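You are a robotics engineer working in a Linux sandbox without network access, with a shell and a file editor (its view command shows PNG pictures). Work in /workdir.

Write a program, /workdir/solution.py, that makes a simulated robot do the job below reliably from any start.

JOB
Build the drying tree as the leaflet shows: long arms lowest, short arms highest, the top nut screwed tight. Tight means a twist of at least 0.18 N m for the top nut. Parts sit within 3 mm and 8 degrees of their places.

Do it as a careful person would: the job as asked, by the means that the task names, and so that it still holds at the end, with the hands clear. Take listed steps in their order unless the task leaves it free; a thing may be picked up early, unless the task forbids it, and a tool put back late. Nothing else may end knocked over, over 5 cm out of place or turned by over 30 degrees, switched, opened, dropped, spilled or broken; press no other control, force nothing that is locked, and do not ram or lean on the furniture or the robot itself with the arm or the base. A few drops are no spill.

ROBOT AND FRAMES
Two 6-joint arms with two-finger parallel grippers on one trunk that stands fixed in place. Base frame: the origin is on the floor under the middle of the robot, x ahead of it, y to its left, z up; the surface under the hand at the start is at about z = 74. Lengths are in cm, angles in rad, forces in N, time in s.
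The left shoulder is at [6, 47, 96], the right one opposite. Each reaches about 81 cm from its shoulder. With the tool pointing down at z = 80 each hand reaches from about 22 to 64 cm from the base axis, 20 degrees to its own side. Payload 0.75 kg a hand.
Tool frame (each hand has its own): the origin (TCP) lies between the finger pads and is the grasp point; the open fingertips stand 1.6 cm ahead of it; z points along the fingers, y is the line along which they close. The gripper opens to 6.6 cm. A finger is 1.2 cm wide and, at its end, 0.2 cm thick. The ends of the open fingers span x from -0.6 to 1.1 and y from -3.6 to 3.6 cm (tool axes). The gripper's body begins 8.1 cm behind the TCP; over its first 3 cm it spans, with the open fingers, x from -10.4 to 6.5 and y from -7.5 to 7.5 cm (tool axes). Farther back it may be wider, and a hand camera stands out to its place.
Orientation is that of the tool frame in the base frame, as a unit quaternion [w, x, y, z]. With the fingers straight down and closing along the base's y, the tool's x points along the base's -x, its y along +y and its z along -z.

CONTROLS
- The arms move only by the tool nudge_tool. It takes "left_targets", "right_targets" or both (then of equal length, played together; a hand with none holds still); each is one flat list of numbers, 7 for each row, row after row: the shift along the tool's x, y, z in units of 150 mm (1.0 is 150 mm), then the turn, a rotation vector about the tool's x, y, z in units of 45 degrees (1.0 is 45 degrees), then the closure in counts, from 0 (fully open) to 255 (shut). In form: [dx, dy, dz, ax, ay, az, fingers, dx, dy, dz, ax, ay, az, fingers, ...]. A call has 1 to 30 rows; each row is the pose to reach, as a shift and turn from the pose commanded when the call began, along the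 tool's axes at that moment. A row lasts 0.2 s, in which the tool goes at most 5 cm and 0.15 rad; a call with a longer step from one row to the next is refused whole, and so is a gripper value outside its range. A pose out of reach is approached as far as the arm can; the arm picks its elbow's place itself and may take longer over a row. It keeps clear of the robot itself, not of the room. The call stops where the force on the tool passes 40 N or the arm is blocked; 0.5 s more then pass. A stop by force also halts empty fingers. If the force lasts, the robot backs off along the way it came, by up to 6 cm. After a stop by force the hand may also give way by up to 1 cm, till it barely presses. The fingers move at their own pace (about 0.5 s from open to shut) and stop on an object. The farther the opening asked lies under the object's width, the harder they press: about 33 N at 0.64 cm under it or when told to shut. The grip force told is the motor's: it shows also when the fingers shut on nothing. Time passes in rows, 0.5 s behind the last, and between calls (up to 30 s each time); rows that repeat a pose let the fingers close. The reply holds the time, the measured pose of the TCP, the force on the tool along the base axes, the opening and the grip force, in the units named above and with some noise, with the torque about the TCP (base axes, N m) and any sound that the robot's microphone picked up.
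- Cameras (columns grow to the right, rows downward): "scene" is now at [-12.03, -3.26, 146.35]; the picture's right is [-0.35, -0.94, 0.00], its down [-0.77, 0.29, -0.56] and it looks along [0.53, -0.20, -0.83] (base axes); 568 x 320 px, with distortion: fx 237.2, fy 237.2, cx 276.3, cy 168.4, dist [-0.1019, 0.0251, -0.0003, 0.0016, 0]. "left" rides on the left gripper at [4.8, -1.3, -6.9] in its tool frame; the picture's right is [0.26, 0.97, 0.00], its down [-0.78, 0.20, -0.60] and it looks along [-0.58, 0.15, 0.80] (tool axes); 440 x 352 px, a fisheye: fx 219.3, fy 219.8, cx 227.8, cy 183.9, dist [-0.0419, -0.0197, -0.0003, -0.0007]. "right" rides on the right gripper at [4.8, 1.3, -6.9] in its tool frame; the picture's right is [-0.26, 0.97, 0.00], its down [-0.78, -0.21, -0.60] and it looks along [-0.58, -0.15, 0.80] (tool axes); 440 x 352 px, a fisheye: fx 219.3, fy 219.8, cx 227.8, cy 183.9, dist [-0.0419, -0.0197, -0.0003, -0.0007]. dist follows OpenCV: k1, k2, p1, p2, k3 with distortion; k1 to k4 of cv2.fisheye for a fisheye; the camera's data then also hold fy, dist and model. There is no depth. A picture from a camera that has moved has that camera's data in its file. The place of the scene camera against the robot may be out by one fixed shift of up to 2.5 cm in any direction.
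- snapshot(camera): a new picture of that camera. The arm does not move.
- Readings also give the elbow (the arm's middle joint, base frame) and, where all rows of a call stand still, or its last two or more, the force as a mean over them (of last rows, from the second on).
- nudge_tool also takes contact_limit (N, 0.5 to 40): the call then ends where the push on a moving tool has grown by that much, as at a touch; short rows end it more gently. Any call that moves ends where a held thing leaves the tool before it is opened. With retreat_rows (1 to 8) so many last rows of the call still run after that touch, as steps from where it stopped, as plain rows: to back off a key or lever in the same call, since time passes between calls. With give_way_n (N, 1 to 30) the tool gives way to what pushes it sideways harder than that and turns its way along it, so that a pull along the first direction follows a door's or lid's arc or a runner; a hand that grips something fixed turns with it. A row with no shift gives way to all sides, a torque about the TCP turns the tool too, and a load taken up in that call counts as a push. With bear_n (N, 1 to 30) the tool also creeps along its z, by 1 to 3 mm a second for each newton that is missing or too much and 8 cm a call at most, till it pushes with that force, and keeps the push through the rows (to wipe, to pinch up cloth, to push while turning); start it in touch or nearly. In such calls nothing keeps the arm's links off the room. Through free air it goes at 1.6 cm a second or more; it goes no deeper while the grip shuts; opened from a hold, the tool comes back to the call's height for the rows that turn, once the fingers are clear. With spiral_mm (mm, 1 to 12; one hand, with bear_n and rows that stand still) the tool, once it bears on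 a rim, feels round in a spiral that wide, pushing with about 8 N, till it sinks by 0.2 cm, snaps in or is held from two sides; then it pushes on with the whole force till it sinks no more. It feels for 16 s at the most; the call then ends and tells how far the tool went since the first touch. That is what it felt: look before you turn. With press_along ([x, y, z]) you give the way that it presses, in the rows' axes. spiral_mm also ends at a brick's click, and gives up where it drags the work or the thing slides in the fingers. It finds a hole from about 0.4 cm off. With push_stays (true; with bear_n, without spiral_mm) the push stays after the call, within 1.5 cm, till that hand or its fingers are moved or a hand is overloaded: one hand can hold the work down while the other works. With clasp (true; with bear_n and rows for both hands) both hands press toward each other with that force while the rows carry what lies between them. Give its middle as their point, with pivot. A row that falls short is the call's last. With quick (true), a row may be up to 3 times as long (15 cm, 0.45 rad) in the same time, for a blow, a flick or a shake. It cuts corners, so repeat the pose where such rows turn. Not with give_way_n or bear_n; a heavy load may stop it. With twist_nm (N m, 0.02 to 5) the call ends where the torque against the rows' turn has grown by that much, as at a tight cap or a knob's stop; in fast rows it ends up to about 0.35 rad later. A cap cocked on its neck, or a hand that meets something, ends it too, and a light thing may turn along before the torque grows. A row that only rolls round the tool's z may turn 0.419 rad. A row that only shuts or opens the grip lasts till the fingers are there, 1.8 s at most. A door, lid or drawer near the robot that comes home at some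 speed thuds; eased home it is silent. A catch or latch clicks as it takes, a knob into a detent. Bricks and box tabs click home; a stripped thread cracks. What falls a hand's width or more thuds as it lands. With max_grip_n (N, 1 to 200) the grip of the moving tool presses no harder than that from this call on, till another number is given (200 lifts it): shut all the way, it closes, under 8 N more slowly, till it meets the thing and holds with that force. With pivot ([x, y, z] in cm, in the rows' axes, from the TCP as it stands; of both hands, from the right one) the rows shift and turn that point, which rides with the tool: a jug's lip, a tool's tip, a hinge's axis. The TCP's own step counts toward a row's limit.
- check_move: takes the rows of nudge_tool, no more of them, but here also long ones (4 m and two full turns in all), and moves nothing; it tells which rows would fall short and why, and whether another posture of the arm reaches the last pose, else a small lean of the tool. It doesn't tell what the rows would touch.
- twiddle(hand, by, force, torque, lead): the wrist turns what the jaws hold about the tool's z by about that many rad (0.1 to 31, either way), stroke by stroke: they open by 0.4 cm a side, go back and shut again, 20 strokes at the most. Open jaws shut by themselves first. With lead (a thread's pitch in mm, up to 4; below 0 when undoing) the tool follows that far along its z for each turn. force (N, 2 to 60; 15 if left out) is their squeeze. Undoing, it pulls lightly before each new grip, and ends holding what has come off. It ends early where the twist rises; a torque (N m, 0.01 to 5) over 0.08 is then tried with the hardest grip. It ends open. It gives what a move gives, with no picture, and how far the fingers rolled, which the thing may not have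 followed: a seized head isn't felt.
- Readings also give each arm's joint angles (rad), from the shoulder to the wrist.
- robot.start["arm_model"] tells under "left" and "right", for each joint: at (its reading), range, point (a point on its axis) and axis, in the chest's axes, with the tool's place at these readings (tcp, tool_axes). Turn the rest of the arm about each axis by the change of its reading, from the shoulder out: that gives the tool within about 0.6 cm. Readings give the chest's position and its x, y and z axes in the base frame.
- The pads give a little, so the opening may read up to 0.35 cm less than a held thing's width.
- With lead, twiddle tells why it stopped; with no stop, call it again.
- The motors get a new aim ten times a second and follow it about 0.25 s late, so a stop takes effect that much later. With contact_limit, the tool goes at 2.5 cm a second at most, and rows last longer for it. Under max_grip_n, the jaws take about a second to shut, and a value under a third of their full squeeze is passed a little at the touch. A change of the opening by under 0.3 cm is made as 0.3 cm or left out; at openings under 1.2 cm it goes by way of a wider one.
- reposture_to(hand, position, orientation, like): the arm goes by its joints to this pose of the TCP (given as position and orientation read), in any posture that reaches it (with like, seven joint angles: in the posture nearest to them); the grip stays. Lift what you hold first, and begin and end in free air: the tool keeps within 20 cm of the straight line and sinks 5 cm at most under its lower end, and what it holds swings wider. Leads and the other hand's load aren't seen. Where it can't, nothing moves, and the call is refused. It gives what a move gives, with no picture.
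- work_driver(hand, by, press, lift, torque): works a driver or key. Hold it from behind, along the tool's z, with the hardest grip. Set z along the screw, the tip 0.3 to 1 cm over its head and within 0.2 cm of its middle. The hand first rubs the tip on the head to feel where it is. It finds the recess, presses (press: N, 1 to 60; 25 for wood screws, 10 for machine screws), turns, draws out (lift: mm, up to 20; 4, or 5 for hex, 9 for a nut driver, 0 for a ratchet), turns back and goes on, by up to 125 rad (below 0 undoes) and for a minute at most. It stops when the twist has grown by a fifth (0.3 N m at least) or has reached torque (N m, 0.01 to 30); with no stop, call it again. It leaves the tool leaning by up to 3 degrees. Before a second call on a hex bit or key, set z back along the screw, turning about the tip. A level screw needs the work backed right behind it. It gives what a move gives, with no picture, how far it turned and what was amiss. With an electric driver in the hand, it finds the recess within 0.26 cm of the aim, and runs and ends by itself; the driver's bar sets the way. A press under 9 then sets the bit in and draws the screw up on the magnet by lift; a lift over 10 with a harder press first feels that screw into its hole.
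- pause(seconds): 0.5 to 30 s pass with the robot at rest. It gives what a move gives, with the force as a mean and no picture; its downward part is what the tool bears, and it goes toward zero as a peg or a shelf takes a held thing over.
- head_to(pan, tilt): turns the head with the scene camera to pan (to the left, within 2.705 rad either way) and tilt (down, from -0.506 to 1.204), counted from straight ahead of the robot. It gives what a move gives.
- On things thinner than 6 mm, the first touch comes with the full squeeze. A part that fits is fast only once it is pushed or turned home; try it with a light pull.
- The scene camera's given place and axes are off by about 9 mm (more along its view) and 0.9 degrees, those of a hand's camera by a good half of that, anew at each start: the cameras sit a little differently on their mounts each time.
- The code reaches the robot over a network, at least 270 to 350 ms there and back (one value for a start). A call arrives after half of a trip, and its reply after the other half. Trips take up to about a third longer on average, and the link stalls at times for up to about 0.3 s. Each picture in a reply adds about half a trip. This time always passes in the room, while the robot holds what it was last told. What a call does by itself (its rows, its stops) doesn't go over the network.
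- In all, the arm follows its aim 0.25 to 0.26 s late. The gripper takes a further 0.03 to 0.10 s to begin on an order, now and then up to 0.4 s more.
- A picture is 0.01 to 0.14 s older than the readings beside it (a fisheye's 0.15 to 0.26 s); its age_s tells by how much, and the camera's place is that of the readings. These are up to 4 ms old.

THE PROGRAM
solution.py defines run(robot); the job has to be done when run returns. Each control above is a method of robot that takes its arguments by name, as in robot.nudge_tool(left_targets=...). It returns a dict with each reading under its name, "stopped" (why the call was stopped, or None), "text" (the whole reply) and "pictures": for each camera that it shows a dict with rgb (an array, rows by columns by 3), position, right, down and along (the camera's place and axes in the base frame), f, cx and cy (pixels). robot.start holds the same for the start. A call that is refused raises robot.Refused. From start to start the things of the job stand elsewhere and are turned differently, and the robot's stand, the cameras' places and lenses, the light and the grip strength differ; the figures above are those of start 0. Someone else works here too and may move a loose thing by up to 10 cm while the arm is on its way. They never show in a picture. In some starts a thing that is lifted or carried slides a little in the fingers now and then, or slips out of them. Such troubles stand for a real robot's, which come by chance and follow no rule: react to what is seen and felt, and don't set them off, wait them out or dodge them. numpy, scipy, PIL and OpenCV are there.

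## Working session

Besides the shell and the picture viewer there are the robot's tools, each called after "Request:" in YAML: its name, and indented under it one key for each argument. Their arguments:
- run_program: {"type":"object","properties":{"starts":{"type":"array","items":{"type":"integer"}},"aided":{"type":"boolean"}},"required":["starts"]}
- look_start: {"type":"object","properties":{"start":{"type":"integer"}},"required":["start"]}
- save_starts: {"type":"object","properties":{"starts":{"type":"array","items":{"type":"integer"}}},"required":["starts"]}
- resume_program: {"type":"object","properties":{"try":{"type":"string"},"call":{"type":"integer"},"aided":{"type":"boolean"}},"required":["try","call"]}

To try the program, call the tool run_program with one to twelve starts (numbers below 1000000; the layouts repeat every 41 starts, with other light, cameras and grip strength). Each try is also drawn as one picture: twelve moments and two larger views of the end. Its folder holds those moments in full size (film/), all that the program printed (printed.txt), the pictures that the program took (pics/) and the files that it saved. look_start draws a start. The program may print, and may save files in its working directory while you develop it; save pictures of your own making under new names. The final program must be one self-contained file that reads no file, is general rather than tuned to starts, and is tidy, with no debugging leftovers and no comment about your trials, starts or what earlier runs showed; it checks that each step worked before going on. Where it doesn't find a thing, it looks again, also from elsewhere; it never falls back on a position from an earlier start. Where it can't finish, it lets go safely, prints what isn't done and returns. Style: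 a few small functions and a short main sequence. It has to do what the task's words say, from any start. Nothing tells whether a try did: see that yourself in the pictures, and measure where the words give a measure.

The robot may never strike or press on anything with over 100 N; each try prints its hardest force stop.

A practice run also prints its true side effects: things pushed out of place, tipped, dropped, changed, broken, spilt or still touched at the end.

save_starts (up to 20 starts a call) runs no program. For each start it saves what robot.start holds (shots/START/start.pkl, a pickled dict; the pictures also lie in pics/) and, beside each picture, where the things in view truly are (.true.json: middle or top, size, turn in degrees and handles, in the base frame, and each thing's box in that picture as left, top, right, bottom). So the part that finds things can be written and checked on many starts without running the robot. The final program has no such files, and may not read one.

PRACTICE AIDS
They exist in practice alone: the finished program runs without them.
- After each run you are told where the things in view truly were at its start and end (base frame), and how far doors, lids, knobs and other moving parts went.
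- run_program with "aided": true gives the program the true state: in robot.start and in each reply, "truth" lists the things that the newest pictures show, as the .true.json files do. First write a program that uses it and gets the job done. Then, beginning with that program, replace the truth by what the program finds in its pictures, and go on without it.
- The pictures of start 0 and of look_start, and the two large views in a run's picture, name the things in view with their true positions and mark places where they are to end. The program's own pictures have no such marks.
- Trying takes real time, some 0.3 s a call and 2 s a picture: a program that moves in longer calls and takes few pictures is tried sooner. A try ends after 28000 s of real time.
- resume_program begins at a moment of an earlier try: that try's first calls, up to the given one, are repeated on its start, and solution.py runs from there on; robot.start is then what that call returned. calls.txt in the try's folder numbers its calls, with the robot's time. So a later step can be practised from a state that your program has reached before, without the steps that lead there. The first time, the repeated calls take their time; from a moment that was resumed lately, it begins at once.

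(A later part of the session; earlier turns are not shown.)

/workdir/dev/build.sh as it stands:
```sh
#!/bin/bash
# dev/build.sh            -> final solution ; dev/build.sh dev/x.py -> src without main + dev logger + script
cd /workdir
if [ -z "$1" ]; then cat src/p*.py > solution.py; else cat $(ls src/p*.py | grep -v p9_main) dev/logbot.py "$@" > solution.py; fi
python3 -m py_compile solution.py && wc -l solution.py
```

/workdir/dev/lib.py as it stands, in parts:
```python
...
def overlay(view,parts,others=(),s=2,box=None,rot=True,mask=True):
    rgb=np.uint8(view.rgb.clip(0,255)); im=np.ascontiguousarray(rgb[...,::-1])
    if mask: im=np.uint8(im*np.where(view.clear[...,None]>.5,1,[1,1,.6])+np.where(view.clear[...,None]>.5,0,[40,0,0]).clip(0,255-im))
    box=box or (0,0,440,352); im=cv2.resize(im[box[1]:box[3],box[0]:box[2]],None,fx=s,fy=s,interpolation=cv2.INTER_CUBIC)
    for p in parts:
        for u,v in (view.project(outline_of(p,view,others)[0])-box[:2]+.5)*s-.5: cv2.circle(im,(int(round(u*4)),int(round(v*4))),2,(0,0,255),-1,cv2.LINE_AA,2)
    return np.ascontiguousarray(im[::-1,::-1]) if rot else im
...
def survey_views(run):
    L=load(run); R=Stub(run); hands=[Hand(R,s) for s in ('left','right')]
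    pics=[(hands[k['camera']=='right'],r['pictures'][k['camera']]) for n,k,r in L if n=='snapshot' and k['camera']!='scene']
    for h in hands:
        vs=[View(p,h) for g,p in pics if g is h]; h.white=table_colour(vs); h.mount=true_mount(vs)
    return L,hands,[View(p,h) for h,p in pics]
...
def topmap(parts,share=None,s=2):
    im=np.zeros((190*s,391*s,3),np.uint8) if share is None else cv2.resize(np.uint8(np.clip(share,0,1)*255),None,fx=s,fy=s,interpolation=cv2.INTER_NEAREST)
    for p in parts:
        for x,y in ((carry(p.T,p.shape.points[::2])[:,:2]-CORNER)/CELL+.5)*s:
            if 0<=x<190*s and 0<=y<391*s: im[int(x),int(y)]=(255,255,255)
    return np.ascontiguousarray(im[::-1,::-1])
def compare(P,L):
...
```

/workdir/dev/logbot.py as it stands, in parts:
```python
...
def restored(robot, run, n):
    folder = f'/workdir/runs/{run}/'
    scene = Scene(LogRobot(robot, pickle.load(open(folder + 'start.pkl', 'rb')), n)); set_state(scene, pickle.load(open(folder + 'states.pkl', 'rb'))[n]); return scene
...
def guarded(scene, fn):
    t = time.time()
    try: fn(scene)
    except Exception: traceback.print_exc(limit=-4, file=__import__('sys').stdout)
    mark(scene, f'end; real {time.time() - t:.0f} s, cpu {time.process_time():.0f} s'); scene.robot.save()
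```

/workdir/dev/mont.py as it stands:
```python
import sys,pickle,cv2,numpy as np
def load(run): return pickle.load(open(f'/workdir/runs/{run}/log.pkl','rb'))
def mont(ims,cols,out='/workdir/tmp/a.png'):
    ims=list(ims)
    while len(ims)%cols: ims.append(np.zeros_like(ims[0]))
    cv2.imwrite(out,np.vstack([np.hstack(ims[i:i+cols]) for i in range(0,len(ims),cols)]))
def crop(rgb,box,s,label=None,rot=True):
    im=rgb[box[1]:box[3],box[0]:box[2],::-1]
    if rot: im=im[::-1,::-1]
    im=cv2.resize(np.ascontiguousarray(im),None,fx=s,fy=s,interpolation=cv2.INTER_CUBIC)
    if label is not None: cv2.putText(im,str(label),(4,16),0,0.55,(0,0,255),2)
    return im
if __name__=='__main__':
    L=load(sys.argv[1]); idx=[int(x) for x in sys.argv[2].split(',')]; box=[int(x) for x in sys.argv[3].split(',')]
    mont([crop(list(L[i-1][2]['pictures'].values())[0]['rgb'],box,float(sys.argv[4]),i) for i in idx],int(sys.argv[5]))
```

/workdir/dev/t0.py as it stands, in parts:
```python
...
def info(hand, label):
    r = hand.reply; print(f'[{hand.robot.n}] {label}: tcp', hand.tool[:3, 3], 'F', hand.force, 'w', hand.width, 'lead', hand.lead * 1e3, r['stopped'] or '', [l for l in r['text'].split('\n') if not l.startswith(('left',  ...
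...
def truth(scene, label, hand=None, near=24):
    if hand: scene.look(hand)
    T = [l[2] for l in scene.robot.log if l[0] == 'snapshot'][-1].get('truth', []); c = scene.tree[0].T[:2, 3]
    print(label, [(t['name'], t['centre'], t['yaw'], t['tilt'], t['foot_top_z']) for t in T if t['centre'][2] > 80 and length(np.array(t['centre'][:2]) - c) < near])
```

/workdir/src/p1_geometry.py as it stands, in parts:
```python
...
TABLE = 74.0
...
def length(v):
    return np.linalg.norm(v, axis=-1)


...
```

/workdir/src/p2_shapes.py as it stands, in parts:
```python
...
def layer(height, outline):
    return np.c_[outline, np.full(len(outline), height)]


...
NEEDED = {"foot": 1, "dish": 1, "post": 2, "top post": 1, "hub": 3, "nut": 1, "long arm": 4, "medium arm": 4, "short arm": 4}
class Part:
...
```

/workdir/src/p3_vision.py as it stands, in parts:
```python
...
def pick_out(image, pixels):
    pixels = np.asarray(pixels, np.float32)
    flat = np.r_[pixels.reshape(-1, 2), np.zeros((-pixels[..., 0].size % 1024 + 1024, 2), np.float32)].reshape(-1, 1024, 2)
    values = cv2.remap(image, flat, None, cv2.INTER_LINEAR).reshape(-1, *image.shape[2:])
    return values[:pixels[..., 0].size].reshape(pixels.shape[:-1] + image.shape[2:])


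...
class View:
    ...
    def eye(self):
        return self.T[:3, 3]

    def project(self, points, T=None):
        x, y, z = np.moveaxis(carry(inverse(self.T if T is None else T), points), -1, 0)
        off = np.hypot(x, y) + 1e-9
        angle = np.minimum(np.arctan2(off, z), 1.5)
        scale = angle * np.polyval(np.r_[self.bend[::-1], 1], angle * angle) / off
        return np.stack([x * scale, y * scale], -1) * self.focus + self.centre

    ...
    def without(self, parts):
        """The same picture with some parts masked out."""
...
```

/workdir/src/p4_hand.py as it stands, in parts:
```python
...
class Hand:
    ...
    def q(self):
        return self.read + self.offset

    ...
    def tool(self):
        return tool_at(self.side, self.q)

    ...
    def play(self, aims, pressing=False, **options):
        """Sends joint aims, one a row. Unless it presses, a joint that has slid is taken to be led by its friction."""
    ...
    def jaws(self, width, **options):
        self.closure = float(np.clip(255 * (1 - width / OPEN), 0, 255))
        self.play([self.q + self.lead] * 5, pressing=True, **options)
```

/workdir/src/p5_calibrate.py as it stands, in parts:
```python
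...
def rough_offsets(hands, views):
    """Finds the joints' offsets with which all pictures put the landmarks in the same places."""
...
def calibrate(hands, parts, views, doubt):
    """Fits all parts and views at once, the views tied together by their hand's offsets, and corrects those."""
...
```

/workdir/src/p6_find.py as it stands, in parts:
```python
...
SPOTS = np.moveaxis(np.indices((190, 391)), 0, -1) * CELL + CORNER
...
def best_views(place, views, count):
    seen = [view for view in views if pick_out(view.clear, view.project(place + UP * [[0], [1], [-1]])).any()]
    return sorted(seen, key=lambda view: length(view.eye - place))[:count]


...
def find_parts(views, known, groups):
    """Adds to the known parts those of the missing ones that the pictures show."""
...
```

```bash
cd /workdir && cat dev/t0.py dev/t1.py dev/logbot.py dev/lib.py dev/fake.py; ls runs | tail -20; ls tmp | head -50
```

```text
# ---- dev helpers
def info(hand, label):
    r = hand.reply; print(f'[{hand.robot.n}] {label}: tcp', hand.tool[:3, 3], 'F', hand.force, 'w', hand.width, 'lead', hand.lead * 1e3, r['stopped'] or '', [l for l in r['text'].split('\n') if not l.startswith(('left', 'right', 'chest', 'head', 'clock', 'stops so'))])
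def show(scene, views, parts, name, centre, half=70, s=3):
    ims = []
    for v in views:
        u, w = np.int32(v.project(centre)).clip([half, half], [440 - half, 352 - half]); box = (u - half, w - half, u + half, w + half)
        im = cv2.resize(np.uint8(v.rgb[box[1]:box[3], box[0]:box[2], ::-1].clip(0, 255)), None, fx=s, fy=s, interpolation=cv2.INTER_CUBIC); im2 = im.copy()
        sets = [(v, p, [o for o in scene.parts if o is not v.hand.held], (0, 0, 255)) for p in parts] + ([(v.inside, Part(v.hand.held.kind, v.hand.hold), [], (255, 0, 0))] if v.hand.held else [])
        for vv, p, others, col in sets:
            for a, b in (vv.project(outline_of(p, vv, others)[0]) - box[:2] + .5) * s - .5: cv2.circle(im2, (int(round(a * 4)), int(round(b * 4))), 2, col, -1, cv2.LINE_AA, 2)
        ims.append(np.vstack([im[::-1, ::-1], im2[::-1, ::-1]]))
    cv2.imwrite(name + '.png', np.hstack(ims))
def truth(scene, label, hand=None, near=24):
    if hand: scene.look(hand)
    T = [l[2] for l in scene.robot.log if l[0] == 'snapshot'][-1].get('truth', []); c = scene.tree[0].T[:2, 3]
    print(label, [(t['name'], t['centre'], t['yaw'], t['tilt'], t['foot_top_z']) for t in T if t['centre'][2] > 80 and length(np.array(t['centre'][:2]) - c) < near])
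ROLL = np.eye(6)[5]
def roll(hand, to, step, **options):
    start = hand.q + hand.lead; far = to - start[5]; n = int(np.ceil(abs(far) / step))
    return hand.play([start + ROLL * far * k / n for k in [*range(1, n + 1), n]], pressing=True, **options)
def test(scene):
    L, R = scene.hands; top = scene.parts[8]; nut = R.held; hold = next(g.hold for g in grips('nut') if g.fits)
    goal = min([top.T @ p for p in places_on(top, 'nut')], key=lambda g: length(gap(g, nut.T)[3:])); h = .83
    tz = lambda: np.array(R.reply['right_torque']) @ R.tool[:3, 2]
    R.held = None; R.jaws(0, max_grip_n=8)
    for k in range(11):
        q0 = R.q[5]; done = not roll(R, 2.7, .4, twist_nm=.12); h -= (R.q[5] - q0) * .125 / 2 / np.pi
        info(R, f'stroke {k} turned {R.q[5] - q0:.2f} tz {tz():.2f} gf {R.reply["right_grip_force"]} reckoned {h:.2f} t={R.reply["clock"]} off {screw(inverse(goal) @ R.tool)[:3]}')
        R.relax(); R.jaws(4.3); roll(R, -2.7 if not done else -1, .4)
        v = scene.look(R); refit(nut, [v], leeway((.3, .3, .5), .05), scene.parts); print('   nut at', screw(inverse(goal) @ nut.T) * [10, 10, 10, 57, 57, 57], nut.share)
        want = pose((*nut.T[:2, 3], goal[2, 3] + max(h, 0) + 3.3), R.tool[:3, :3])
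        for _ in range(3):
            if length(gap(R.tool, want)[:3]) < .15: break
            R.dip(want, np.eye(4), 0)
        print('   centred', gap(R.tool, want)[:3] * 10)
        if done: break
        R.jaws(0)
    mark(scene, 'seated'); R.jaws(0, max_grip_n=200); info(R, 'hard')
    for lead in [.02] * 4 + [.03] * 6 + [.04] * 5:
        q0 = R.q[5]; R.play([R.q + R.lead * (1 - ROLL) + ROLL * lead] * 4, pressing=True); print(f'lead {lead} moved {R.q[5] - q0:.3f} left {R.lead[5]:.3f} tz {tz():.2f}', R.reply.get('right_mean torque'))
    info(R, 'end'); R.relax(); R.jaws(4.5); R.glide(backed(R.tool, 3.5)); truth(scene, 'end', R)
def run(robot): guarded(restored(robot, '028_start40', 357), test)


# ---- dev only
import pickle, time, traceback
np.set_printoptions(suppress=True, linewidth=200, precision=2)
class LogRobot:
    def __init__(s, r, start=None, base=0): s.r = r; s.start = start or r.start; s.Refused = r.Refused; s.log = []; s.base = base; s.states = {}; s.views = []
    def __getattr__(s, name):
        def f(**k):
            r = getattr(s.r, name)(**k); s.log.append((name, k, r)); return r
        return f
    @property
    def n(s): return s.base + len(s.log)
    def save(s):
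        pickle.dump(s.log, open('log.pkl', 'wb')); pickle.dump(s.start, open('start.pkl', 'wb')); pickle.dump(s.states, open('states.pkl', 'wb'))
HAND_KEYS = ('offset', 'lead', 'closure', 'mount', 'white', 'read', 'width', 'hold', 'force', 'reply', 'grip')
def state_of(scene):
    ix = lambda p: None if p is None else scene.parts.index(p)
    return dict(hands=[{**{k: getattr(h, k) for k in HAND_KEYS}, 'grip': h.grip and tuple(h.grip), 'held': ix(h.held)} for h in scene.hands], parts=[(p.kind, p.T.copy()) for p in scene.parts],
                tree=[ix(p) for p in scene.tree], things=scene.things if len(scene.robot.states) == 0 or scene.things is not getattr(scene, '_saved', None) else scene._saved)
def mark(scene, label=''):
    scene.robot.states[scene.robot.n] = state_of(scene); scene._saved = scene.things
    if label: print(f'[{scene.robot.n}] {label}')
def set_state(scene, st):
    scene.parts = [Part(k, T) for k, T in st['parts']]; scene.tree = [scene.parts[i] for i in st['tree']]; scene.things = st['things']
    for h, d in zip(scene.hands, st['hands']):
        for k in HAND_KEYS: setattr(h, k, d.get(k))
        h.grip = h.grip and Grip(*h.grip); h.held = None if d['held'] is None else scene.parts[d['held']]
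def restored(robot, run, n):
    folder = f'/workdir/runs/{run}/'
    scene = Scene(LogRobot(robot, pickle.load(open(folder + 'start.pkl', 'rb')), n)); set_state(scene, pickle.load(open(folder + 'states.pkl', 'rb'))[n]); return scene
_look = Scene.look
def _logged_look(s, h):
    v = _look(s, h); mark(s); v.n = s.robot.n; return v
Scene.look = _logged_look
def guarded(scene, fn):
    t = time.time()
    try: fn(scene)
    except Exception: traceback.print_exc(limit=-4, file=__import__('sys').stdout)
    mark(scene, f'end; real {time.time() - t:.0f} s, cpu {time.process_time():.0f} s'); scene.robot.save()
import glob,pickle,sys,time
sys.path.insert(0,'/workdir/dev')
from mont import load,mont,crop
for _f in sorted(glob.glob('/workdir/src/p[1-8]*.py')): exec(compile(open(_f).read(),_f,'exec'))
np.set_printoptions(suppress=True,linewidth=200,precision=2)
class Stub:
    def __init__(s,run): s.start=pickle.load(open(f'/workdir/runs/{run}/start.pkl','rb'))
def overlay(view,parts,others=(),s=2,box=None,rot=True,mask=True):
    rgb=np.uint8(view.rgb.clip(0,255)); im=np.ascontiguousarray(rgb[...,::-1])
    if mask: im=np.uint8(im*np.where(view.clear[...,None]>.5,1,[1,1,.6])+np.where(view.clear[...,None]>.5,0,[40,0,0]).clip(0,255-im))
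    box=box or (0,0,440,352); im=cv2.resize(im[box[1]:box[3],box[0]:box[2]],None,fx=s,fy=s,interpolation=cv2.INTER_CUBIC)
    for p in parts:
        for u,v in (view.project(outline_of(p,view,others)[0])-box[:2]+.5)*s-.5: cv2.circle(im,(int(round(u*4)),int(round(v*4))),2,(0,0,255),-1,cv2.LINE_AA,2)
    return np.ascontiguousarray(im[::-1,::-1]) if rot else im
NAMES={'drying tree foot':'foot','drip dish':'dish','threaded top post':'top post','top nut':'nut'}
def truth_of(L):
    T={}
    for n,k,r in L:
        for t in r.get('truth',[]): T[(t['name'],tuple(t['centre']))]=t
    return list(T.values())
def survey_views(run):
    L=load(run); R=Stub(run); hands=[Hand(R,s) for s in ('left','right')]
    pics=[(hands[k['camera']=='right'],r['pictures'][k['camera']]) for n,k,r in L if n=='snapshot' and k['camera']!='scene']
    for h in hands:
        vs=[View(p,h) for g,p in pics if g is h]; h.white=table_colour(vs); h.mount=true_mount(vs)
    return L,hands,[View(p,h) for h,p in pics]
def truth_parts(L,kinds=('foot','dish','hub','post','top post','nut')):
    out=[]
    for t in truth_of(L):
        k=NAMES.get(t['name'],t['name'])
        if k in kinds: out.append(Part(k,pose([*t['centre'][:2],TABLE],(0,0,np.radians(t['yaw'])))))
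    return out
def topmap(parts,share=None,s=2):
    im=np.zeros((190*s,391*s,3),np.uint8) if share is None else cv2.resize(np.uint8(np.clip(share,0,1)*255),None,fx=s,fy=s,interpolation=cv2.INTER_NEAREST)
    for p in parts:
        for x,y in ((carry(p.T,p.shape.points[::2])[:,:2]-CORNER)/CELL+.5)*s:
            if 0<=x<190*s and 0<=y<391*s: im[int(x),int(y)]=(255,255,255)
    return np.ascontiguousarray(im[::-1,::-1])
def compare(P,L):
    out=[]
    for t in truth_of(L):
        k=NAMES.get(t['name'],t['name']); c=[p for p in P if p.kind==k]
        if k not in SHAPES: continue
        if not c: out.append(f'MISSING {k}'); continue
        p=min(c,key=lambda p:length(p.middle-t['centre'])); d=p.middle-t['centre']; tilt=np.degrees(np.arccos(np.clip(p.T[2,2],-1,1)))
        yaw=(np.degrees(np.arctan2(p.T[1,0],p.T[0,0]))-t['yaw']-45*('post' in k)); per=360/max(p.shape.turns,1); yaw=(yaw+per/2)%per-per/2 if p.shape.turns else 0
        if length(d[:2])>1.8 or abs(d[2])>.35 or abs(tilt-t['tilt'])>8 or abs(yaw)>7: out.append(f"BAD {k} {t['centre']} d={d} tilt {tilt:.0f}/{t['tilt']} yaw {yaw:.0f}")
    return out
def session(run):
    """scene factory for a logged run: at(n) -> (scene, view or None)"""
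    ns=globals(); L=load(run); S=pickle.load(open(f'/workdir/runs/{run}/states.pkl','rb')); base=max(S)-len(L); R=Stub(run)
    def at(n):
        sc=Scene(R); set_state(sc,S[n]); name,k,r=L[n-base-1]; v=None
        if name=='snapshot': h=sc.hands[k['camera']=='right']; sc.robot=type('R',(),{'snapshot':staticmethod(lambda camera:r)}); v=sc.look(h)
        return sc,v
    return L,S,base,at
exec(open('/workdir/dev/t0.py').read())
_s=open('/workdir/dev/logbot.py').read(); exec(_s[:_s.index('_look = Scene.look')])
class Fake:
    """kinematic stand-in for the robot: no pictures change"""
    def __init__(s,run):
        s.start=Stub(run).start; s.r=dict(s.start); s.n=0; s.rows=0; s.T={}
        for h in ('left','right'):
            w,*v=unit(np.array(s.start[h+'_orientation'],float)); s.T[h]=pose(s.start[h+'_position'],unit(np.array(v))*2*np.arctan2(length(v),w))
    def nudge_tool(s,**k):
        from scipy.spatial.transform import Rotation as Rot
        s.n+=1
        for h in ('left','right'):
            if h+'_targets' in k:
                R=np.reshape(k[h+'_targets'],(-1,7)); assert len(R)<=30,len(R); s.rows+=len(R); P=[np.eye(4)]+[unscrew(r[:6]*np.repeat([15,np.pi/4],3)) for r in R]
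                for a,b in zip(P,P[1:]): g=gap(a,b); assert length(g[:3])<=5 and length(g[3:])<=.15,g
                s.T[h]=s.T[h]@P[-1]; s.r[h+'_position']=s.T[h][:3,3]; s.r[h+'_orientation']=np.roll(Rot.from_matrix(s.T[h][:3,:3]).as_quat(),1); s.r[h+'_grip_width']=6.6*(1-R[-1,6]/255)
        s.r['stopped']=None; return dict(s.r)
    def snapshot(s,camera): return s.start
010_start40
011_start40
012_start40
013_start40
014_start40
015_start40
016_start40
017_start40
018_start40
019_start40
020_start40
021_start40
022_start40
023_start40
024_start40
025_start40
026_start40
027_start40
028_start40
029_start40
007_start3.pkl
007_start44.pkl
a.png
m0.png
m1.png
m2.png
m3.png
s0.png
s1.png
s2.png
s3.png
t.py
```

View /workdir/start0/pics/000_scene.png

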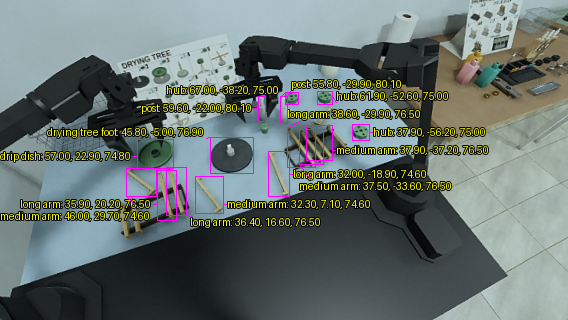

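```bash
cd /workdir && ls runs/029_start40 && cut -c1-260 runs/029_start40/printed.txt | tail -32; tail -5 runs/029_start40/calls.txt | cut -c1-300
```

```text
calls.txt
film
film.png
log.pkl
pics
printed.txt
solution.py
start.pkl
states.pkl
[391] stroke 4 turned 5.38 tz -0.10 gf 7.0 reckoned 0.36 t=791.9 off [0.33 0.16 3.79]: tcp [30.14 -5.49 99.79] F [-0.4 -0.9 -0.7] w 3.3 lead [-0.39 14.13 -0.96  2.17  9.49  8.93]  []
   nut at [ 1.53  1.19  3.53  0.49 -0.9  -0.21] 0.6593701642707311
   centred [-1.   -0.97 -0.21]
[400] stroke 5 turned 5.38 tz -0.12 gf 5.1 reckoned 0.25 t=811.7 off [0.28 0.16 3.6 ]: tcp [30.1  -5.51 99.6 ] F [-0.3 -0.2  0.9] w 3.25 lead [ 0.34 13.63 -2.95 -0.7  10.1  13.88]  []
   nut at [ 1.4   1.53  2.42  0.46 -0.97 -0.17] 0.6156902243036552
   centred [-1.   -0.98 -0.48]
[407] stroke 6 turned 5.39 tz -0.11 gf 6.1 reckoned 0.14 t=828.7 off [0.3  0.2  3.52]: tcp [30.1  -5.47 99.52] F [-0.4 -0.5 -0.1] w 3.25 lead [-0.29 13.34 -1.59  1.56 10.25  9.21]  []
   nut at [ 1.58  1.88  1.22  1.05 -0.74 -0.12] 0.5653467553897046
   centred [-0.56 -1.    0.35]
[416] stroke 7 turned 3.87 tz 0.19 gf 7.6 reckoned 0.07 t=848.5 off [0.22 0.19 3.37]: tcp [30.04 -5.52 99.37] F [-2.6 -3.8 -1.5] w 3.36 lead [0. 0. 0. 0. 0. 0.] stopped in row 12 (right hand): the torque grew by the amount asked; the commanded pose is now the 
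   nut at [ 1.67  0.41  0.71 -0.32 -0.25  0.1 ] 0.6894989783874597
   centred [-0.54  0.25 -0.06]
[421] seated
[422] hard: tcp [30.15 -5.7  99.37] F [ 2.54  4.68 -0.13] w 3.22 lead [  1.38 -12.13  -1.2   -0.15   2.41  10.08]  []
lead 0.02 moved 0.004 left 0.016 tz -0.04 None
lead 0.02 moved -0.001 left 0.021 tz -0.07 None
lead 0.02 moved 0.000 left 0.020 tz -0.07 None
lead 0.02 moved 0.001 left 0.019 tz -0.02 None
lead 0.03 moved 0.014 left 0.016 tz -0.09 None
lead 0.03 moved 0.012 left 0.018 tz -0.07 None
lead 0.03 moved 0.012 left 0.018 tz -0.10 None
lead 0.03 moved 0.011 left 0.019 tz -0.09 None
lead 0.03 moved 0.012 left 0.018 tz -0.07 None
lead 0.03 moved 0.012 left 0.018 tz -0.08 None
lead 0.04 moved 0.017 left 0.023 tz -0.10 None
lead 0.04 moved 0.021 left 0.019 tz -0.08 None
lead 0.04 moved 0.016 left 0.024 tz -0.14 None
lead 0.04 moved 0.017 left 0.023 tz -0.22 None
lead 0.04 moved 0.018 left 0.022 tz -0.25 None
[437] end: tcp [30.09 -5.72 99.4 ] F [-0.3  -0.87  0.09] w 3.22 lead [ -0.34 -13.74   2.42   1.88  -4.1   21.86]  []
end [('post', [29.8, -5.5, 83.1], 64.0, 0, [77.0, 89.3]), ('hub', [29.8, -5.5, 95.0], 152.0, 0, [94.0, 96.0]), ('threaded top post', [29.8, -5.5, 92.0], 18.0, 0, [86.5, 97.4]), ('hub', [29.8, -5.5, 85.5], 18.0, 0, [84.5, 86.5])]
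[441] end; real 262 s, cpu 1 s
437 882.1 s nudge_tool
438 883.3 s nudge_tool
439 885.2 s nudge_tool
440 887.5 s nudge_tool
441 887.7 s snapshot
```

```bash
cd /workdir && python3 -c "
import pickle
L=pickle.load(open('runs/029_start40/log.pkl','rb'))
print(len(L))
for n,k,r in L[-7:-4]:
    print(n); print(r['text'])
"; cat dev/mont.py
```

```text
84
nudge_tool
clock: 878.9
left_position: [31.44, 59.56, 98.73]
left_orientation: [-0.018, -0.227, 0.974, -0.016]
left_force: [-1.6, 0.1, -0.4]
left_mean force: [-1.16, -0.89, -0.98]
left_torque: [0.01, -0.1, -0.01]
left_grip_width: 6.55
left_grip_force: 0.2
left_joint angles: [-0.475, -0.187, 0.0, 2.025, 0.023, 1.347, -0.023]
left_elbow: [6.21, 47.11, 126.59]
right_position: [29.7, -5.41, 99.23]
right_orientation: [-0.001, 0.824, -0.567, -0.01]
right_force: [3.2, 5.5, 0.2]
right_mean force: [2.72, 4.69, -0.18]
right_torque: [-0.18, 0.01, 0.14]
right_grip_width: 3.22
right_grip_force: 33.4
right_joint angles: [1.045, 0.426, 0.0, 1.199, 0.017, 1.511, -0.892]
right_elbow: [14.98, -31.59, 120.8]
right joints allow a turn about the tool's z of: [3.84, -2.094]
chest position: [0.01, 0.0, 95.98]
chest axes: [[1.0, 0.0, 0.0], [0.0, 1.0, 0.0], [0.0, 0.0, 1.0]]
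head pan, tilt: [-0.286, 0.955]
stops so far: 1, the hardest at 46 N
nudge_tool
clock: 880.5
left_position: [31.44, 59.56, 98.73]
left_orientation: [-0.018, -0.227, 0.974, -0.016]
left_force: [-1.7, -1.5, -0.8]
left_mean force: [-1.27, -0.7, -0.52]
left_torque: [0.01, -0.07, 0.0]
left_grip_width: 6.55
left_grip_force: 0.0
left_joint angles: [-0.475, -0.187, 0.0, 2.025, 0.023, 1.347, -0.023]
left_elbow: [6.21, 47.11, 126.59]
right_position: [29.7, -5.39, 99.23]
right_orientation: [-0.001, 0.819, -0.574, -0.01]
right_force: [2.8, 5.5, 0.0]
right_mean force: [3.57, 6.22, 0.87]
right_torque: [-0.26, 0.12, 0.22]
right_grip_width: 3.22
right_grip_force: 32.4
right_joint angles: [1.045, 0.426, 0.0, 1.199, 0.019, 1.511, -0.876]
right_elbow: [14.98, -31.59, 120.8]
right joints allow a turn about the tool's z of: [3.84, -2.094]
chest position: [0.01, 0.0, 95.98]
chest axes: [[1.0, 0.0, 0.0], [0.0, 1.0, 0.0], [0.0, 0.0, 1.0]]
head pan, tilt: [-0.286, 0.955]
stops so far: 1, the hardest at 46 N
nudge_tool
clock: 882.1
left_position: [31.44, 59.56, 98.73]
left_orientation: [-0.018, -0.227, 0.974, -0.016]
left_force: [-1.5, -0.6, 0.0]
left_mean force: [-1.42, -0.38, -0.77]
left_torque: [-0.02, -0.06, 0.03]
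left_grip_width: 6.55
left_grip_force: 0.0
left_joint angles: [-0.475, -0.187, 0.0, 2.025, 0.023, 1.347, -0.023]
left_elbow: [6.21, 47.11, 126.59]
right_position: [29.68, -5.42, 99.23]
right_orientation: [0.0, 0.814, -0.581, -0.009]
right_force: [-0.7, -1.2, 0.0]
right_mean force: [-0.3, -0.87, 0.09]
right_torque: [0.17, -0.1, 0.25]
right_grip_width: 3.22
right_grip_force: 33.2
right_joint angles: [1.045, 0.426, 0.0, 1.199, 0.019, 1.513, -0.859]
right_elbow: [14.98, -31.59, 120.8]
right joints allow a turn about the tool's z of: [3.84, -2.094]
chest position: [0.01, 0.0, 95.98]
chest axes: [[1.0, 0.0, 0.0], [0.0, 1.0, 0.0], [0.0, 0.0, 1.0]]
head pan, tilt: [-0.286, 0.955]
stops so far: 1, the hardest at 46 N
import sys,pickle,cv2,numpy as np
def load(run): return pickle.load(open(f'/workdir/runs/{run}/log.pkl','rb'))
def mont(ims,cols,out='/workdir/tmp/a.png'):
    ims=list(ims)
    while len(ims)%cols: ims.append(np.zeros_like(ims[0]))
    cv2.imwrite(out,np.vstack([np.hstack(ims[i:i+cols]) for i in range(0,len(ims),cols)]))
def crop(rgb,box,s,label=None,rot=True):
    im=rgb[box[1]:box[3],box[0]:box[2],::-1]
    if rot: im=im[::-1,::-1]
    im=cv2.resize(np.ascontiguousarray(im),None,fx=s,fy=s,interpolation=cv2.INTER_CUBIC)
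    if label is not None: cv2.putText(im,str(label),(4,16),0,0.55,(0,0,255),2)
    return im
if __name__=='__main__':
    L=load(sys.argv[1]); idx=[int(x) for x in sys.argv[2].split(',')]; box=[int(x) for x in sys.argv[3].split(',')]
    mont([crop(list(L[i-1][2]['pictures'].values())[0]['rgb'],box,float(sys.argv[4]),i) for i in idx],int(sys.argv[5]))
```

```bash
cd /workdir && cat > dev/t1.py <<'E'
ROLL = np.eye(6)[5]
def test(scene):
    L, R = scene.hands
    tz = lambda: np.array(R.reply['right_torque']) @ R.tool[:3, 2]
    R.jaws(0, max_grip_n=200); info(R, 'hard'); q0 = R.q[5]
    for k in range(60):
        R.play([R.q + R.lead + ROLL * .015] * 3, pressing=True); print(f'{k} q5 {R.q[5] - q0:.3f} lead {R.lead[5]:.3f} tz {tz():.2f} w {R.width}', [l for l in R.reply['text'].split('\n') if not l.startswith(('left', 'right', 'chest', 'head', 'clock', 'stops so'))])
        if tz() < -.7 or k > 44: break
    truth(scene, 'tight', R)
    for k in range(50):
        R.play([R.q + R.lead - ROLL * .02] * 3, pressing=True); print(f'{k} q5 {R.q[5] - q0:.3f} lead {R.lead[5]:.3f} tz {tz():.2f} w {R.width}')
    truth(scene, 'end', R)
def run(robot): guarded(restored(robot, '029_start40', 421), test)
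E
dev/build.sh dev/t0.py dev/t1.py
```

```text
1356 solution.py
```

Request:
resume_program:
  try: "029_start40"
  call: 421
  aided: true

```text
start 40: the program ran to its end; ended at 973 s after 85 calls; force stops 0; side effects: tree knob is still touched; picture: runs/030_start40/film.png
truly, at the start (base frame, cm): drying tree foot middle [42.0, -8.5, 76.9], turned 88.0 degrees; drip dish middle [59.8, 20.3, 74.8], turned 175.0 degrees; post middle [60.9, -14.1, 80.1], turned -124.0 degrees; hub middle [63.0, -4.2, 75.0], turned 110.0 degrees; long arm middle [31.4, 12.3, 75.1], turned -101.0 degrees; long arm middle [37.6, -26.1, 76.5], turned -8.0 degrees; long arm middle [43.8, 17.8, 74.6], turned -92.0 degrees; long arm middle [37.1, -29.7, 76.5], turned -8.0 degrees; post middle [53.0, -31.1, 80.1], turned -89.0 degrees; hub middle [58.5, -39.1, 75.0], turned -13.0 degrees; medium arm middle [57.3, 38.7, 74.6], turned -157.0 degrees; medium arm middle [35.1, -33.0, 76.5], turned -8.0 degrees; medium arm middle [35.0, 27.8, 76.5], turned 0.0 degrees; medium arm middle [34.6, -36.6, 76.5], turned -8.0 degrees; threaded top post middle [50.9, -26.6, 79.5], turned -67.0 degrees; hub middle [48.0, -41.1, 75.0], turned -174.0 degrees
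truly, at the end (base frame, cm): drying tree foot middle [29.8, -5.5, 76.9], turned 156.0 degrees; drip dish middle [29.8, -5.4, 76.0], turned 83.0 degrees; post middle [60.9, -14.1, 80.1], turned -124.0 degrees; hub middle [63.0, -4.2, 75.0], turned 110.0 degrees; long arm middle [31.4, 12.3, 75.1], turned -101.0 degrees; long arm middle [37.6, -26.1, 76.5], turned -8.0 degrees; long arm middle [43.8, 17.8, 74.6], turned -92.0 degrees; long arm middle [37.1, -29.7, 76.5], turned -8.0 degrees; post middle [29.8, -5.5, 83.2], turned 68.0 degrees; hub middle [29.8, -5.5, 95.1], turned 159.0 degrees; medium arm middle [57.3, 38.7, 74.6], turned -157.0 degrees; medium arm middle [35.1, -33.0, 76.5], turned -8.0 degrees; medium arm middle [35.0, 27.8, 76.5], turned 0.0 degrees; medium arm middle [34.6, -36.6, 76.5], turned -8.0 degrees; threaded top post middle [29.8, -5.5, 92.0], turned 25.0 degrees; hub middle [29.8, -5.5, 85.5], turned 22.0 degrees
.033 tz -0.65 w 3.22 []
31 q5 0.451 lead 0.038 tz -0.70 w 3.22 []
tight [('post', [29.8, -5.5, 83.2], 60.0, 0, [77.0, 89.3]), ('hub', [29.8, -5.4, 95.0], 143.0, 0, [94.0, 96.0]), ('threaded top post', [29.8, -5.4, 92.0], 9.0, 0, [86.5, 97.5]), ('hub', [29.8, -5.5, 85.5], 14.0, 0, [84.5, 86.5])]
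0 q5 0.448 lead 0.020 tz -0.45 w 3.22
1 q5 0.431 lead 0.017 tz -0.33 w 3.22
2 q5 0.417 lead 0.011 tz -0.24 w 3.22
3 q5 0.396 lead 0.012 tz -0.16 w 3.22
4 q5 0.381 lead 0.007 tz -0.10 w 3.22
5 q5 0.364 lead 0.005 tz -0.07 w 3.22
6 q5 0.338 lead 0.010 tz 0.03 w 3.22
7 q5 0.325 lead 0.004 tz 0.03 w 3.22
8 q5 0.303 lead 0.006 tz 0.07 w 3.22
9 q5 0.286 lead 0.003 tz 0.08 w 3.22
10 q5 0.265 lead 0.004 tz 0.09 w 3.22
11 q5 0.243 lead 0.006 tz 0.09 w 3.22
12 q5 0.220 lead 0.008 tz 0.09 w 3.22
13 q5 0.204 lead 0.005 tz 0.12 w 3.22
14 q5 0.184 lead 0.004 tz 0.14 w 3.22
15 q5 0.170 lead -0.001 tz 0.16 w 3.22
16 q5 0.145 lead 0.003 tz 0.23 w 3.22
17 q5 0.129 lead -0.001 tz 0.28 w 3.22
18 q5 0.110 lead -0.002 tz 0.30 w 3.22
19 q5 0.093 lead -0.004 tz 0.40 w 3.22
20 q5 0.071 lead -0.003 tz 0.41 w 3.22
21 q5 0.052 lead -0.003 tz 0.42 w 3.22
22 q5 0.038 lead -0.009 tz 0.45 w 3.19
23 q5 0.015 lead -0.006 tz 0.50 w 3.19
24 q5 0.003 lead -0.014 tz 0.57 w 3.19
25 q5 -0.027 lead -0.004 tz 0.45 w 3.19
26 q5 -0.048 lead -0.004 tz 0.46 w 3.19
27 q5 -0.063 lead -0.008 tz 0.53 w 3.19
28 q5 -0.088 lead -0.004 tz 0.50 w 3.16
29 q5 -0.102 lead -0.009 tz 0.54 w 3.16
30 q5 -0.125 lead -0.006 tz 0.54 w 3.16
31 q5 -0.140 lead -0.011 tz 0.53 w 3.16
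32 q5 -0.168 lead -0.003 tz 0.48 w 3.16
33 q5 -0.182 lead -0.009 tz 0.47 w 3.16
34 q5 -0.207 lead -0.005 tz 0.43 w 3.16
35 q5 -0.229 lead -0.002 tz 0.41 w 3.16
36 q5 -0.247 lead -0.004 tz 0.39 w 3.16
37 q5 -0.273 lead 0.002 tz 0.39 w 3.16
38 q5 -0.293 lead 0.001 tz 0.37 w 3.16
39 q5 -0.316 lead 0.005 tz 0.30 w 3.16
40 q5 -0.331 lead -0.000 tz 0.24 w 3.16
41 q5 -0.357 lead 0.006 tz 0.22 w 3.16
42 q5 -0.371 lead -0.000 tz 0.19 w 3.16
43 q5 -0.401 lead 0.010 tz 0.23 w 3.16
44 q5 -0.417 lead 0.005 tz 0.17 w 3.16
45 q5 -0.440 lead 0.008 tz 0.14 w 3.16
46 q5 -0.454 lead 0.003 tz 0.12 w 3.16
47 q5 -0.481 lead 0.010 tz 0.17 w 3.16
48 q5 -0.496 lead 0.004 tz 0.17 w 3.16
49 q5 -0.521 lead 0.009 tz 0.14 w 3.16
end [('post', [29.8, -5.5, 83.2], 68.0, 0, [77.0, 89.3]), ('hub', [29.8, -5.5, 95.1], 159.0, 0, [94.0, 96.1]), ('threaded top post', [29.8, -5.5, 92.0], 25.0, 0, [86.5, 97.5]), ('hub', [29.8, -5.5, 85.5], 22.0, 0, [84.5, 86.5])]
[506] end; real 243 s, cpu 1 s
```

```bash
cd /workdir && cut -c1-160 runs/030_start40/printed.txt | head -34
```

```text
[422] hard: tcp [30.1  -5.74 99.37] F [ 0.63  0.77 -0.23] w 3.22 lead [  0.07 -12.93   0.12   1.82  -2.1    8.61]  []
0 q5 0.003 lead 0.021 tz -0.09 w 3.22 []
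1 q5 0.023 lead 0.015 tz -0.08 w 3.22 []
2 q5 0.037 lead 0.017 tz -0.05 w 3.22 []
3 q5 0.049 lead 0.019 tz -0.11 w 3.22 []
4 q5 0.066 lead 0.018 tz -0.08 w 3.22 []
5 q5 0.080 lead 0.018 tz -0.06 w 3.22 []
6 q5 0.093 lead 0.021 tz -0.10 w 3.22 []
7 q5 0.108 lead 0.020 tz -0.11 w 3.22 []
8 q5 0.126 lead 0.017 tz -0.09 w 3.22 []
9 q5 0.134 lead 0.024 tz -0.18 w 3.22 []
10 q5 0.147 lead 0.026 tz -0.19 w 3.22 []
11 q5 0.164 lead 0.024 tz -0.22 w 3.22 []
12 q5 0.176 lead 0.027 tz -0.28 w 3.22 []
13 q5 0.190 lead 0.028 tz -0.35 w 3.22 []
14 q5 0.205 lead 0.029 tz -0.35 w 3.22 []
15 q5 0.217 lead 0.031 tz -0.44 w 3.22 []
16 q5 0.236 lead 0.028 tz -0.47 w 3.22 []
17 q5 0.246 lead 0.032 tz -0.46 w 3.22 []
18 q5 0.262 lead 0.032 tz -0.48 w 3.22 []
19 q5 0.276 lead 0.032 tz -0.51 w 3.22 []
20 q5 0.290 lead 0.034 tz -0.52 w 3.22 []
21 q5 0.303 lead 0.036 tz -0.50 w 3.22 []
22 q5 0.320 lead 0.033 tz -0.57 w 3.22 []
23 q5 0.332 lead 0.037 tz -0.54 w 3.22 []
24 q5 0.349 lead 0.034 tz -0.59 w 3.22 []
25 q5 0.362 lead 0.037 tz -0.59 w 3.22 []
26 q5 0.378 lead 0.036 tz -0.65 w 3.22 []
27 q5 0.391 lead 0.038 tz -0.61 w 3.22 []
28 q5 0.410 lead 0.034 tz -0.65 w 3.22 []
29 q5 0.419 lead 0.040 tz -0.57 w 3.22 []
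30 q5 0.441 lead 0.033 tz -0.65 w 3.22 []
31 q5 0.451 lead 0.038 tz -0.70 w 3.22 []
tight [('post', [29.8, -5.5, 83.2], 60.0, 0, [77.0, 89.3]), ('hub', [29.8, -5.4, 95.0], 143.0, 0, [94.0, 96.0]), ('threaded top post', [29.8, -5.4, 92.0], 9.0, 
```

```bash
cd /workdir
cat > dev/det.py <<'E'
from lib import *
def detect(run):
    t=time.process_time(); L,hands,views=survey_views(run); rough_offsets(hands,views); P=[]
    find_parts(views,P,['foot','dish','hub']); calibrate(hands,P,views,.5); calibrate(hands,P,views,.2)
    find_parts(views,P,['foot','dish','hub','nut','post','arm','arm']); calibrate(hands,P,views,.2)
    miss={k:n-sum(p.kind==k for p in P) for k,n in NEEDED.items() if n!=sum(p.kind==k for p in P)}
    print(run,f'{time.process_time()-t:.0f}s',miss,compare(P,L),'nut',[p.T[:2,3] for p in P if p.kind=='nut'],'low',[(p.kind,round(p.share,2)) for p in P if p.share<.55],flush=True)
    pickle.dump(([(p.kind,p.T) for p in P],[(h.offset,h.mount,h.white) for h in hands],[v.T for v in views]),open(f'/workdir/tmp/det_{run}.pkl','wb'))
def detected(run):
    L,hands,views=survey_views(run); P,H,V=pickle.load(open(f'/workdir/tmp/det_{run}.pkl','rb'))
    for h,d in zip(hands,H): h.offset,h.mount,h.white=d
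    for v,T in zip(views,V): v.T=T
    return L,hands,views,[Part(*p) for p in P]
def ortho(views,P=(),h=0):
    acc=np.zeros((*SPOTS.shape[:2],3)); wt=np.zeros(SPOTS.shape[:2])+1e-6
    for v in views:
        s=layer(TABLE+h,SPOTS.reshape(-1,2)); px=v.project(s); w=(pick_out(v.without(P).clear,px)*(30/length(s-v.eye))**4).reshape(wt.shape)
        acc+=w[...,None]*(pick_out(v.rgb,px)/v.hand.white*180).reshape(acc.shape); wt+=w
    return np.uint8((acc/wt[...,None]).clip(0,255))[...,::-1]
if __name__=='__main__':
    for run in sys.argv[1:]: detect(run)
E
cd dev; export OMP_NUM_THREADS=1 OPENBLAS_NUM_THREADS=1; (python3 det.py 010_start{2,3,17} & python3 det.py 010_start{40,37,12}; wait)
```

```text
010_start40 30s {} [] nut [array([ 51.08, -49.8 ])] low []
010_start2 55s {'hub': 1} ['BAD hub [25.6, -61.9, 75.0] d=[22.29 21.73  0.03] tilt 0/0 yaw 38', 'BAD medium arm [27.5, -39.0, 76.5] d=[0.7  0.1  0.08] tilt 1/0 yaw -179'] nut [array([ 67.83, -43.45])] low [('medium arm', np.float64(0.49))]
010_start37 52s {'short arm': 2} [] nut [array([ 54.66, -57.09])] low [('dish', np.float64(0.54)), ('foot', np.float64(0.52)), ('medium arm', np.float64(0.52)), ('short arm', np.float64(0.51))]
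010_start3 48s {} ['BAD long arm [30.9, -23.0, 76.5] d=[ 0.76 -3.71  0.59] tilt 31/0 yaw -178', 'BAD long arm [30.5, -26.6, 76.5] d=[ 1.16 -0.11  0.59] tilt 31/0 yaw -178', 'BAD medium arm [31.1, 28.2, 76.5] d=[0.91 4.09 2.03] tilt 179/0 yaw 1', 'BAD medium arm [31.2, 31.8, 76.5] d=[0.81 0.49 2.03] tilt 179/0 yaw 1'] nut [array([ 50.4 , -35.59])] low [('dish', np.float64(0.47)), ('hub', np.float64(0.47)), ('long arm', np.float64(0.55)), ('medium arm', np.float64(0.51)), ('long arm', np.float64(0.55)), ('short arm', np.float64(0.55)), ('short arm', np.float64(0.52))]
010_start12 31s {} [] nut [array([ 70.41, -39.67])] low [('foot', np.float64(0.49)), ('hub', np.float64(0.53))]
010_start17 35s {} ['BAD long arm [29.0, -10.9, 74.6] d=[10.6  -6.5   1.92] tilt 0/90 yaw -18', 'BAD medium arm [32.1, 36.9, 76.5] d=[0.08 4.06 0.16] tilt 0/0 yaw 1'] nut [array([ 55.81, -45.08])] low []
```

```bash
cd /workdir/dev && cat > ../tmp/t.py <<'E'
import sys; sys.path.insert(0,'/workdir/dev')
from det import *
ims=[]
for s in (2,3,17,40,37,12):
    L,hands,views,P=detected(f'010_start{s}'); im=cv2.resize(ortho(views,(),1.5),None,fx=2,fy=2,interpolation=cv2.INTER_CUBIC)[::-1,::-1].copy(); m=topmap(P)
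    im[m[...,0]>0]=(0,0,255); cv2.putText(im,str(s),(5,20),0,.7,(255,0,0),2); ims.append(im)
mont(ims,2)
E
python3 ../tmp/t.py
```

```text
(no output)
```

View /workdir/tmp/a.png

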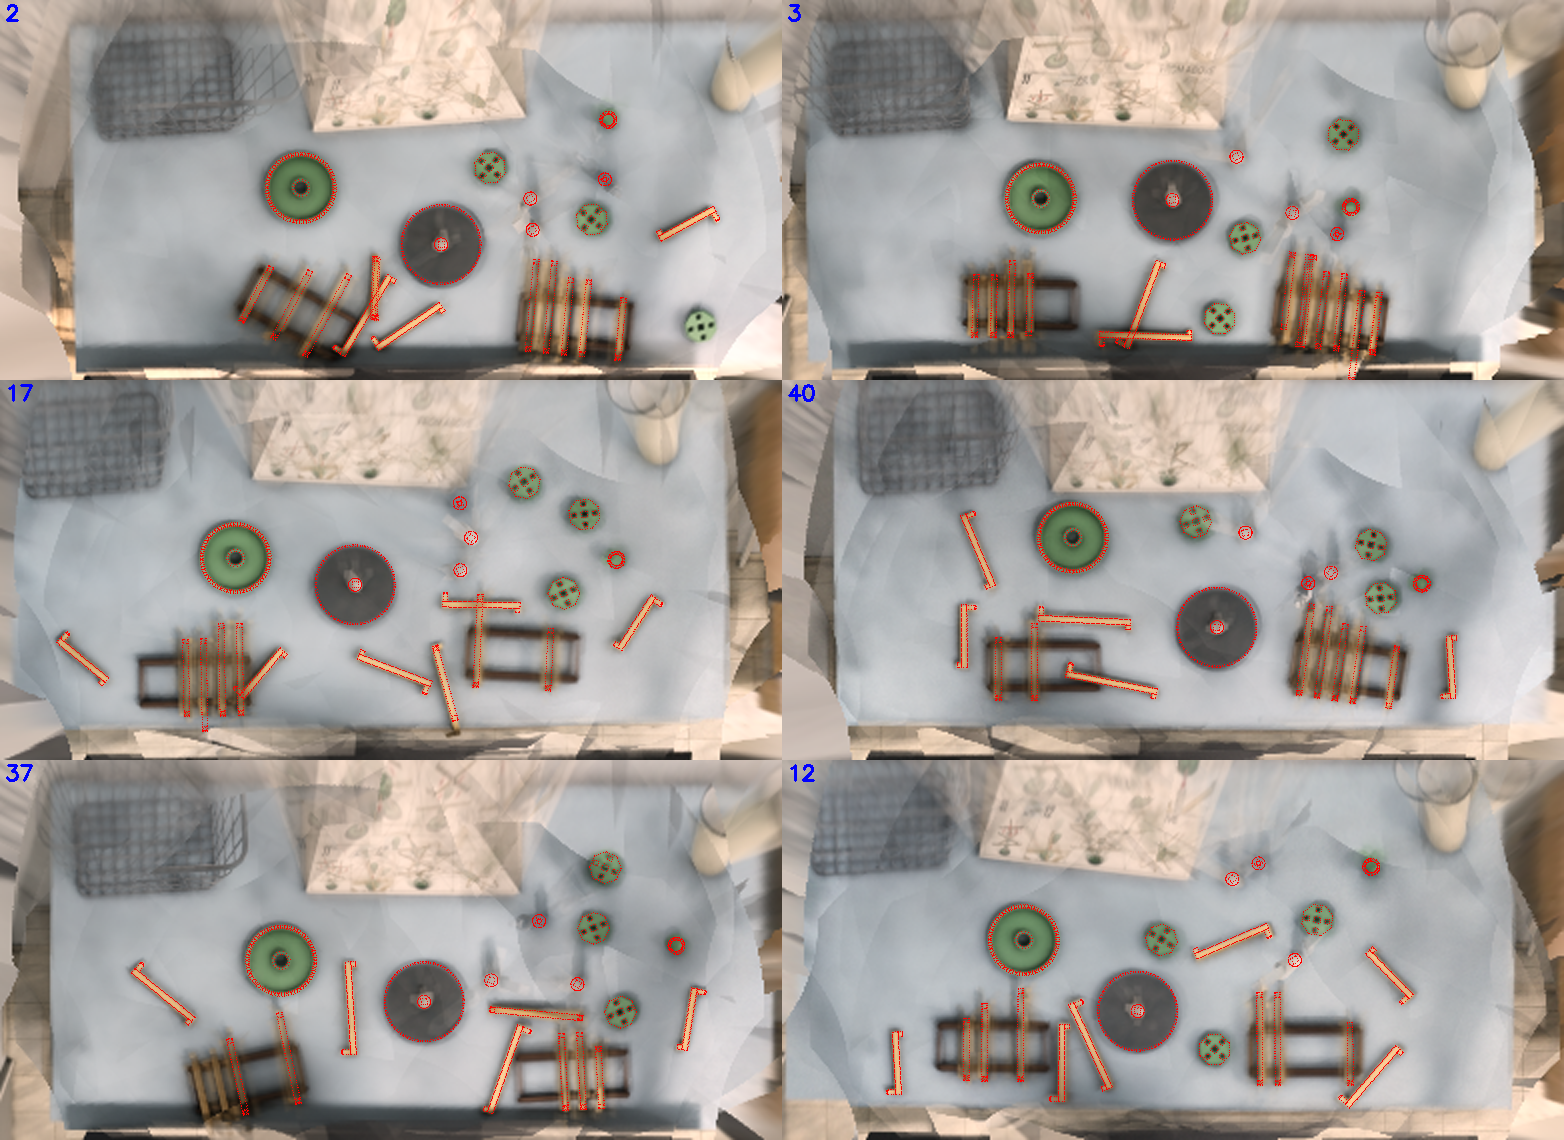

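```bash
cd /workdir/dev && cat > ../tmp/t.py <<'E'
import sys; sys.path.insert(0,'/workdir/dev')
from det import *
ims=[]
for s,c in ((3,(28,-32,76)),(37,(27,38,76)),(17,(31,34,76))):
    L,hands,views,P=detected(f'010_start{s}')
    for v in best_views(np.array(c,float),views,7)[:4]:
        u,w=np.int32(v.project(c)).clip([95,85],[440-95,352-85]); box=(u-95,w-85,u+95,w+85)
        ims.append(overlay(v,[p for p in P if 'arm' in p.kind],P,2,box,mask=False))
mont(ims,4)
E
python3 ../tmp/t.py
```

```text
(no output)
```

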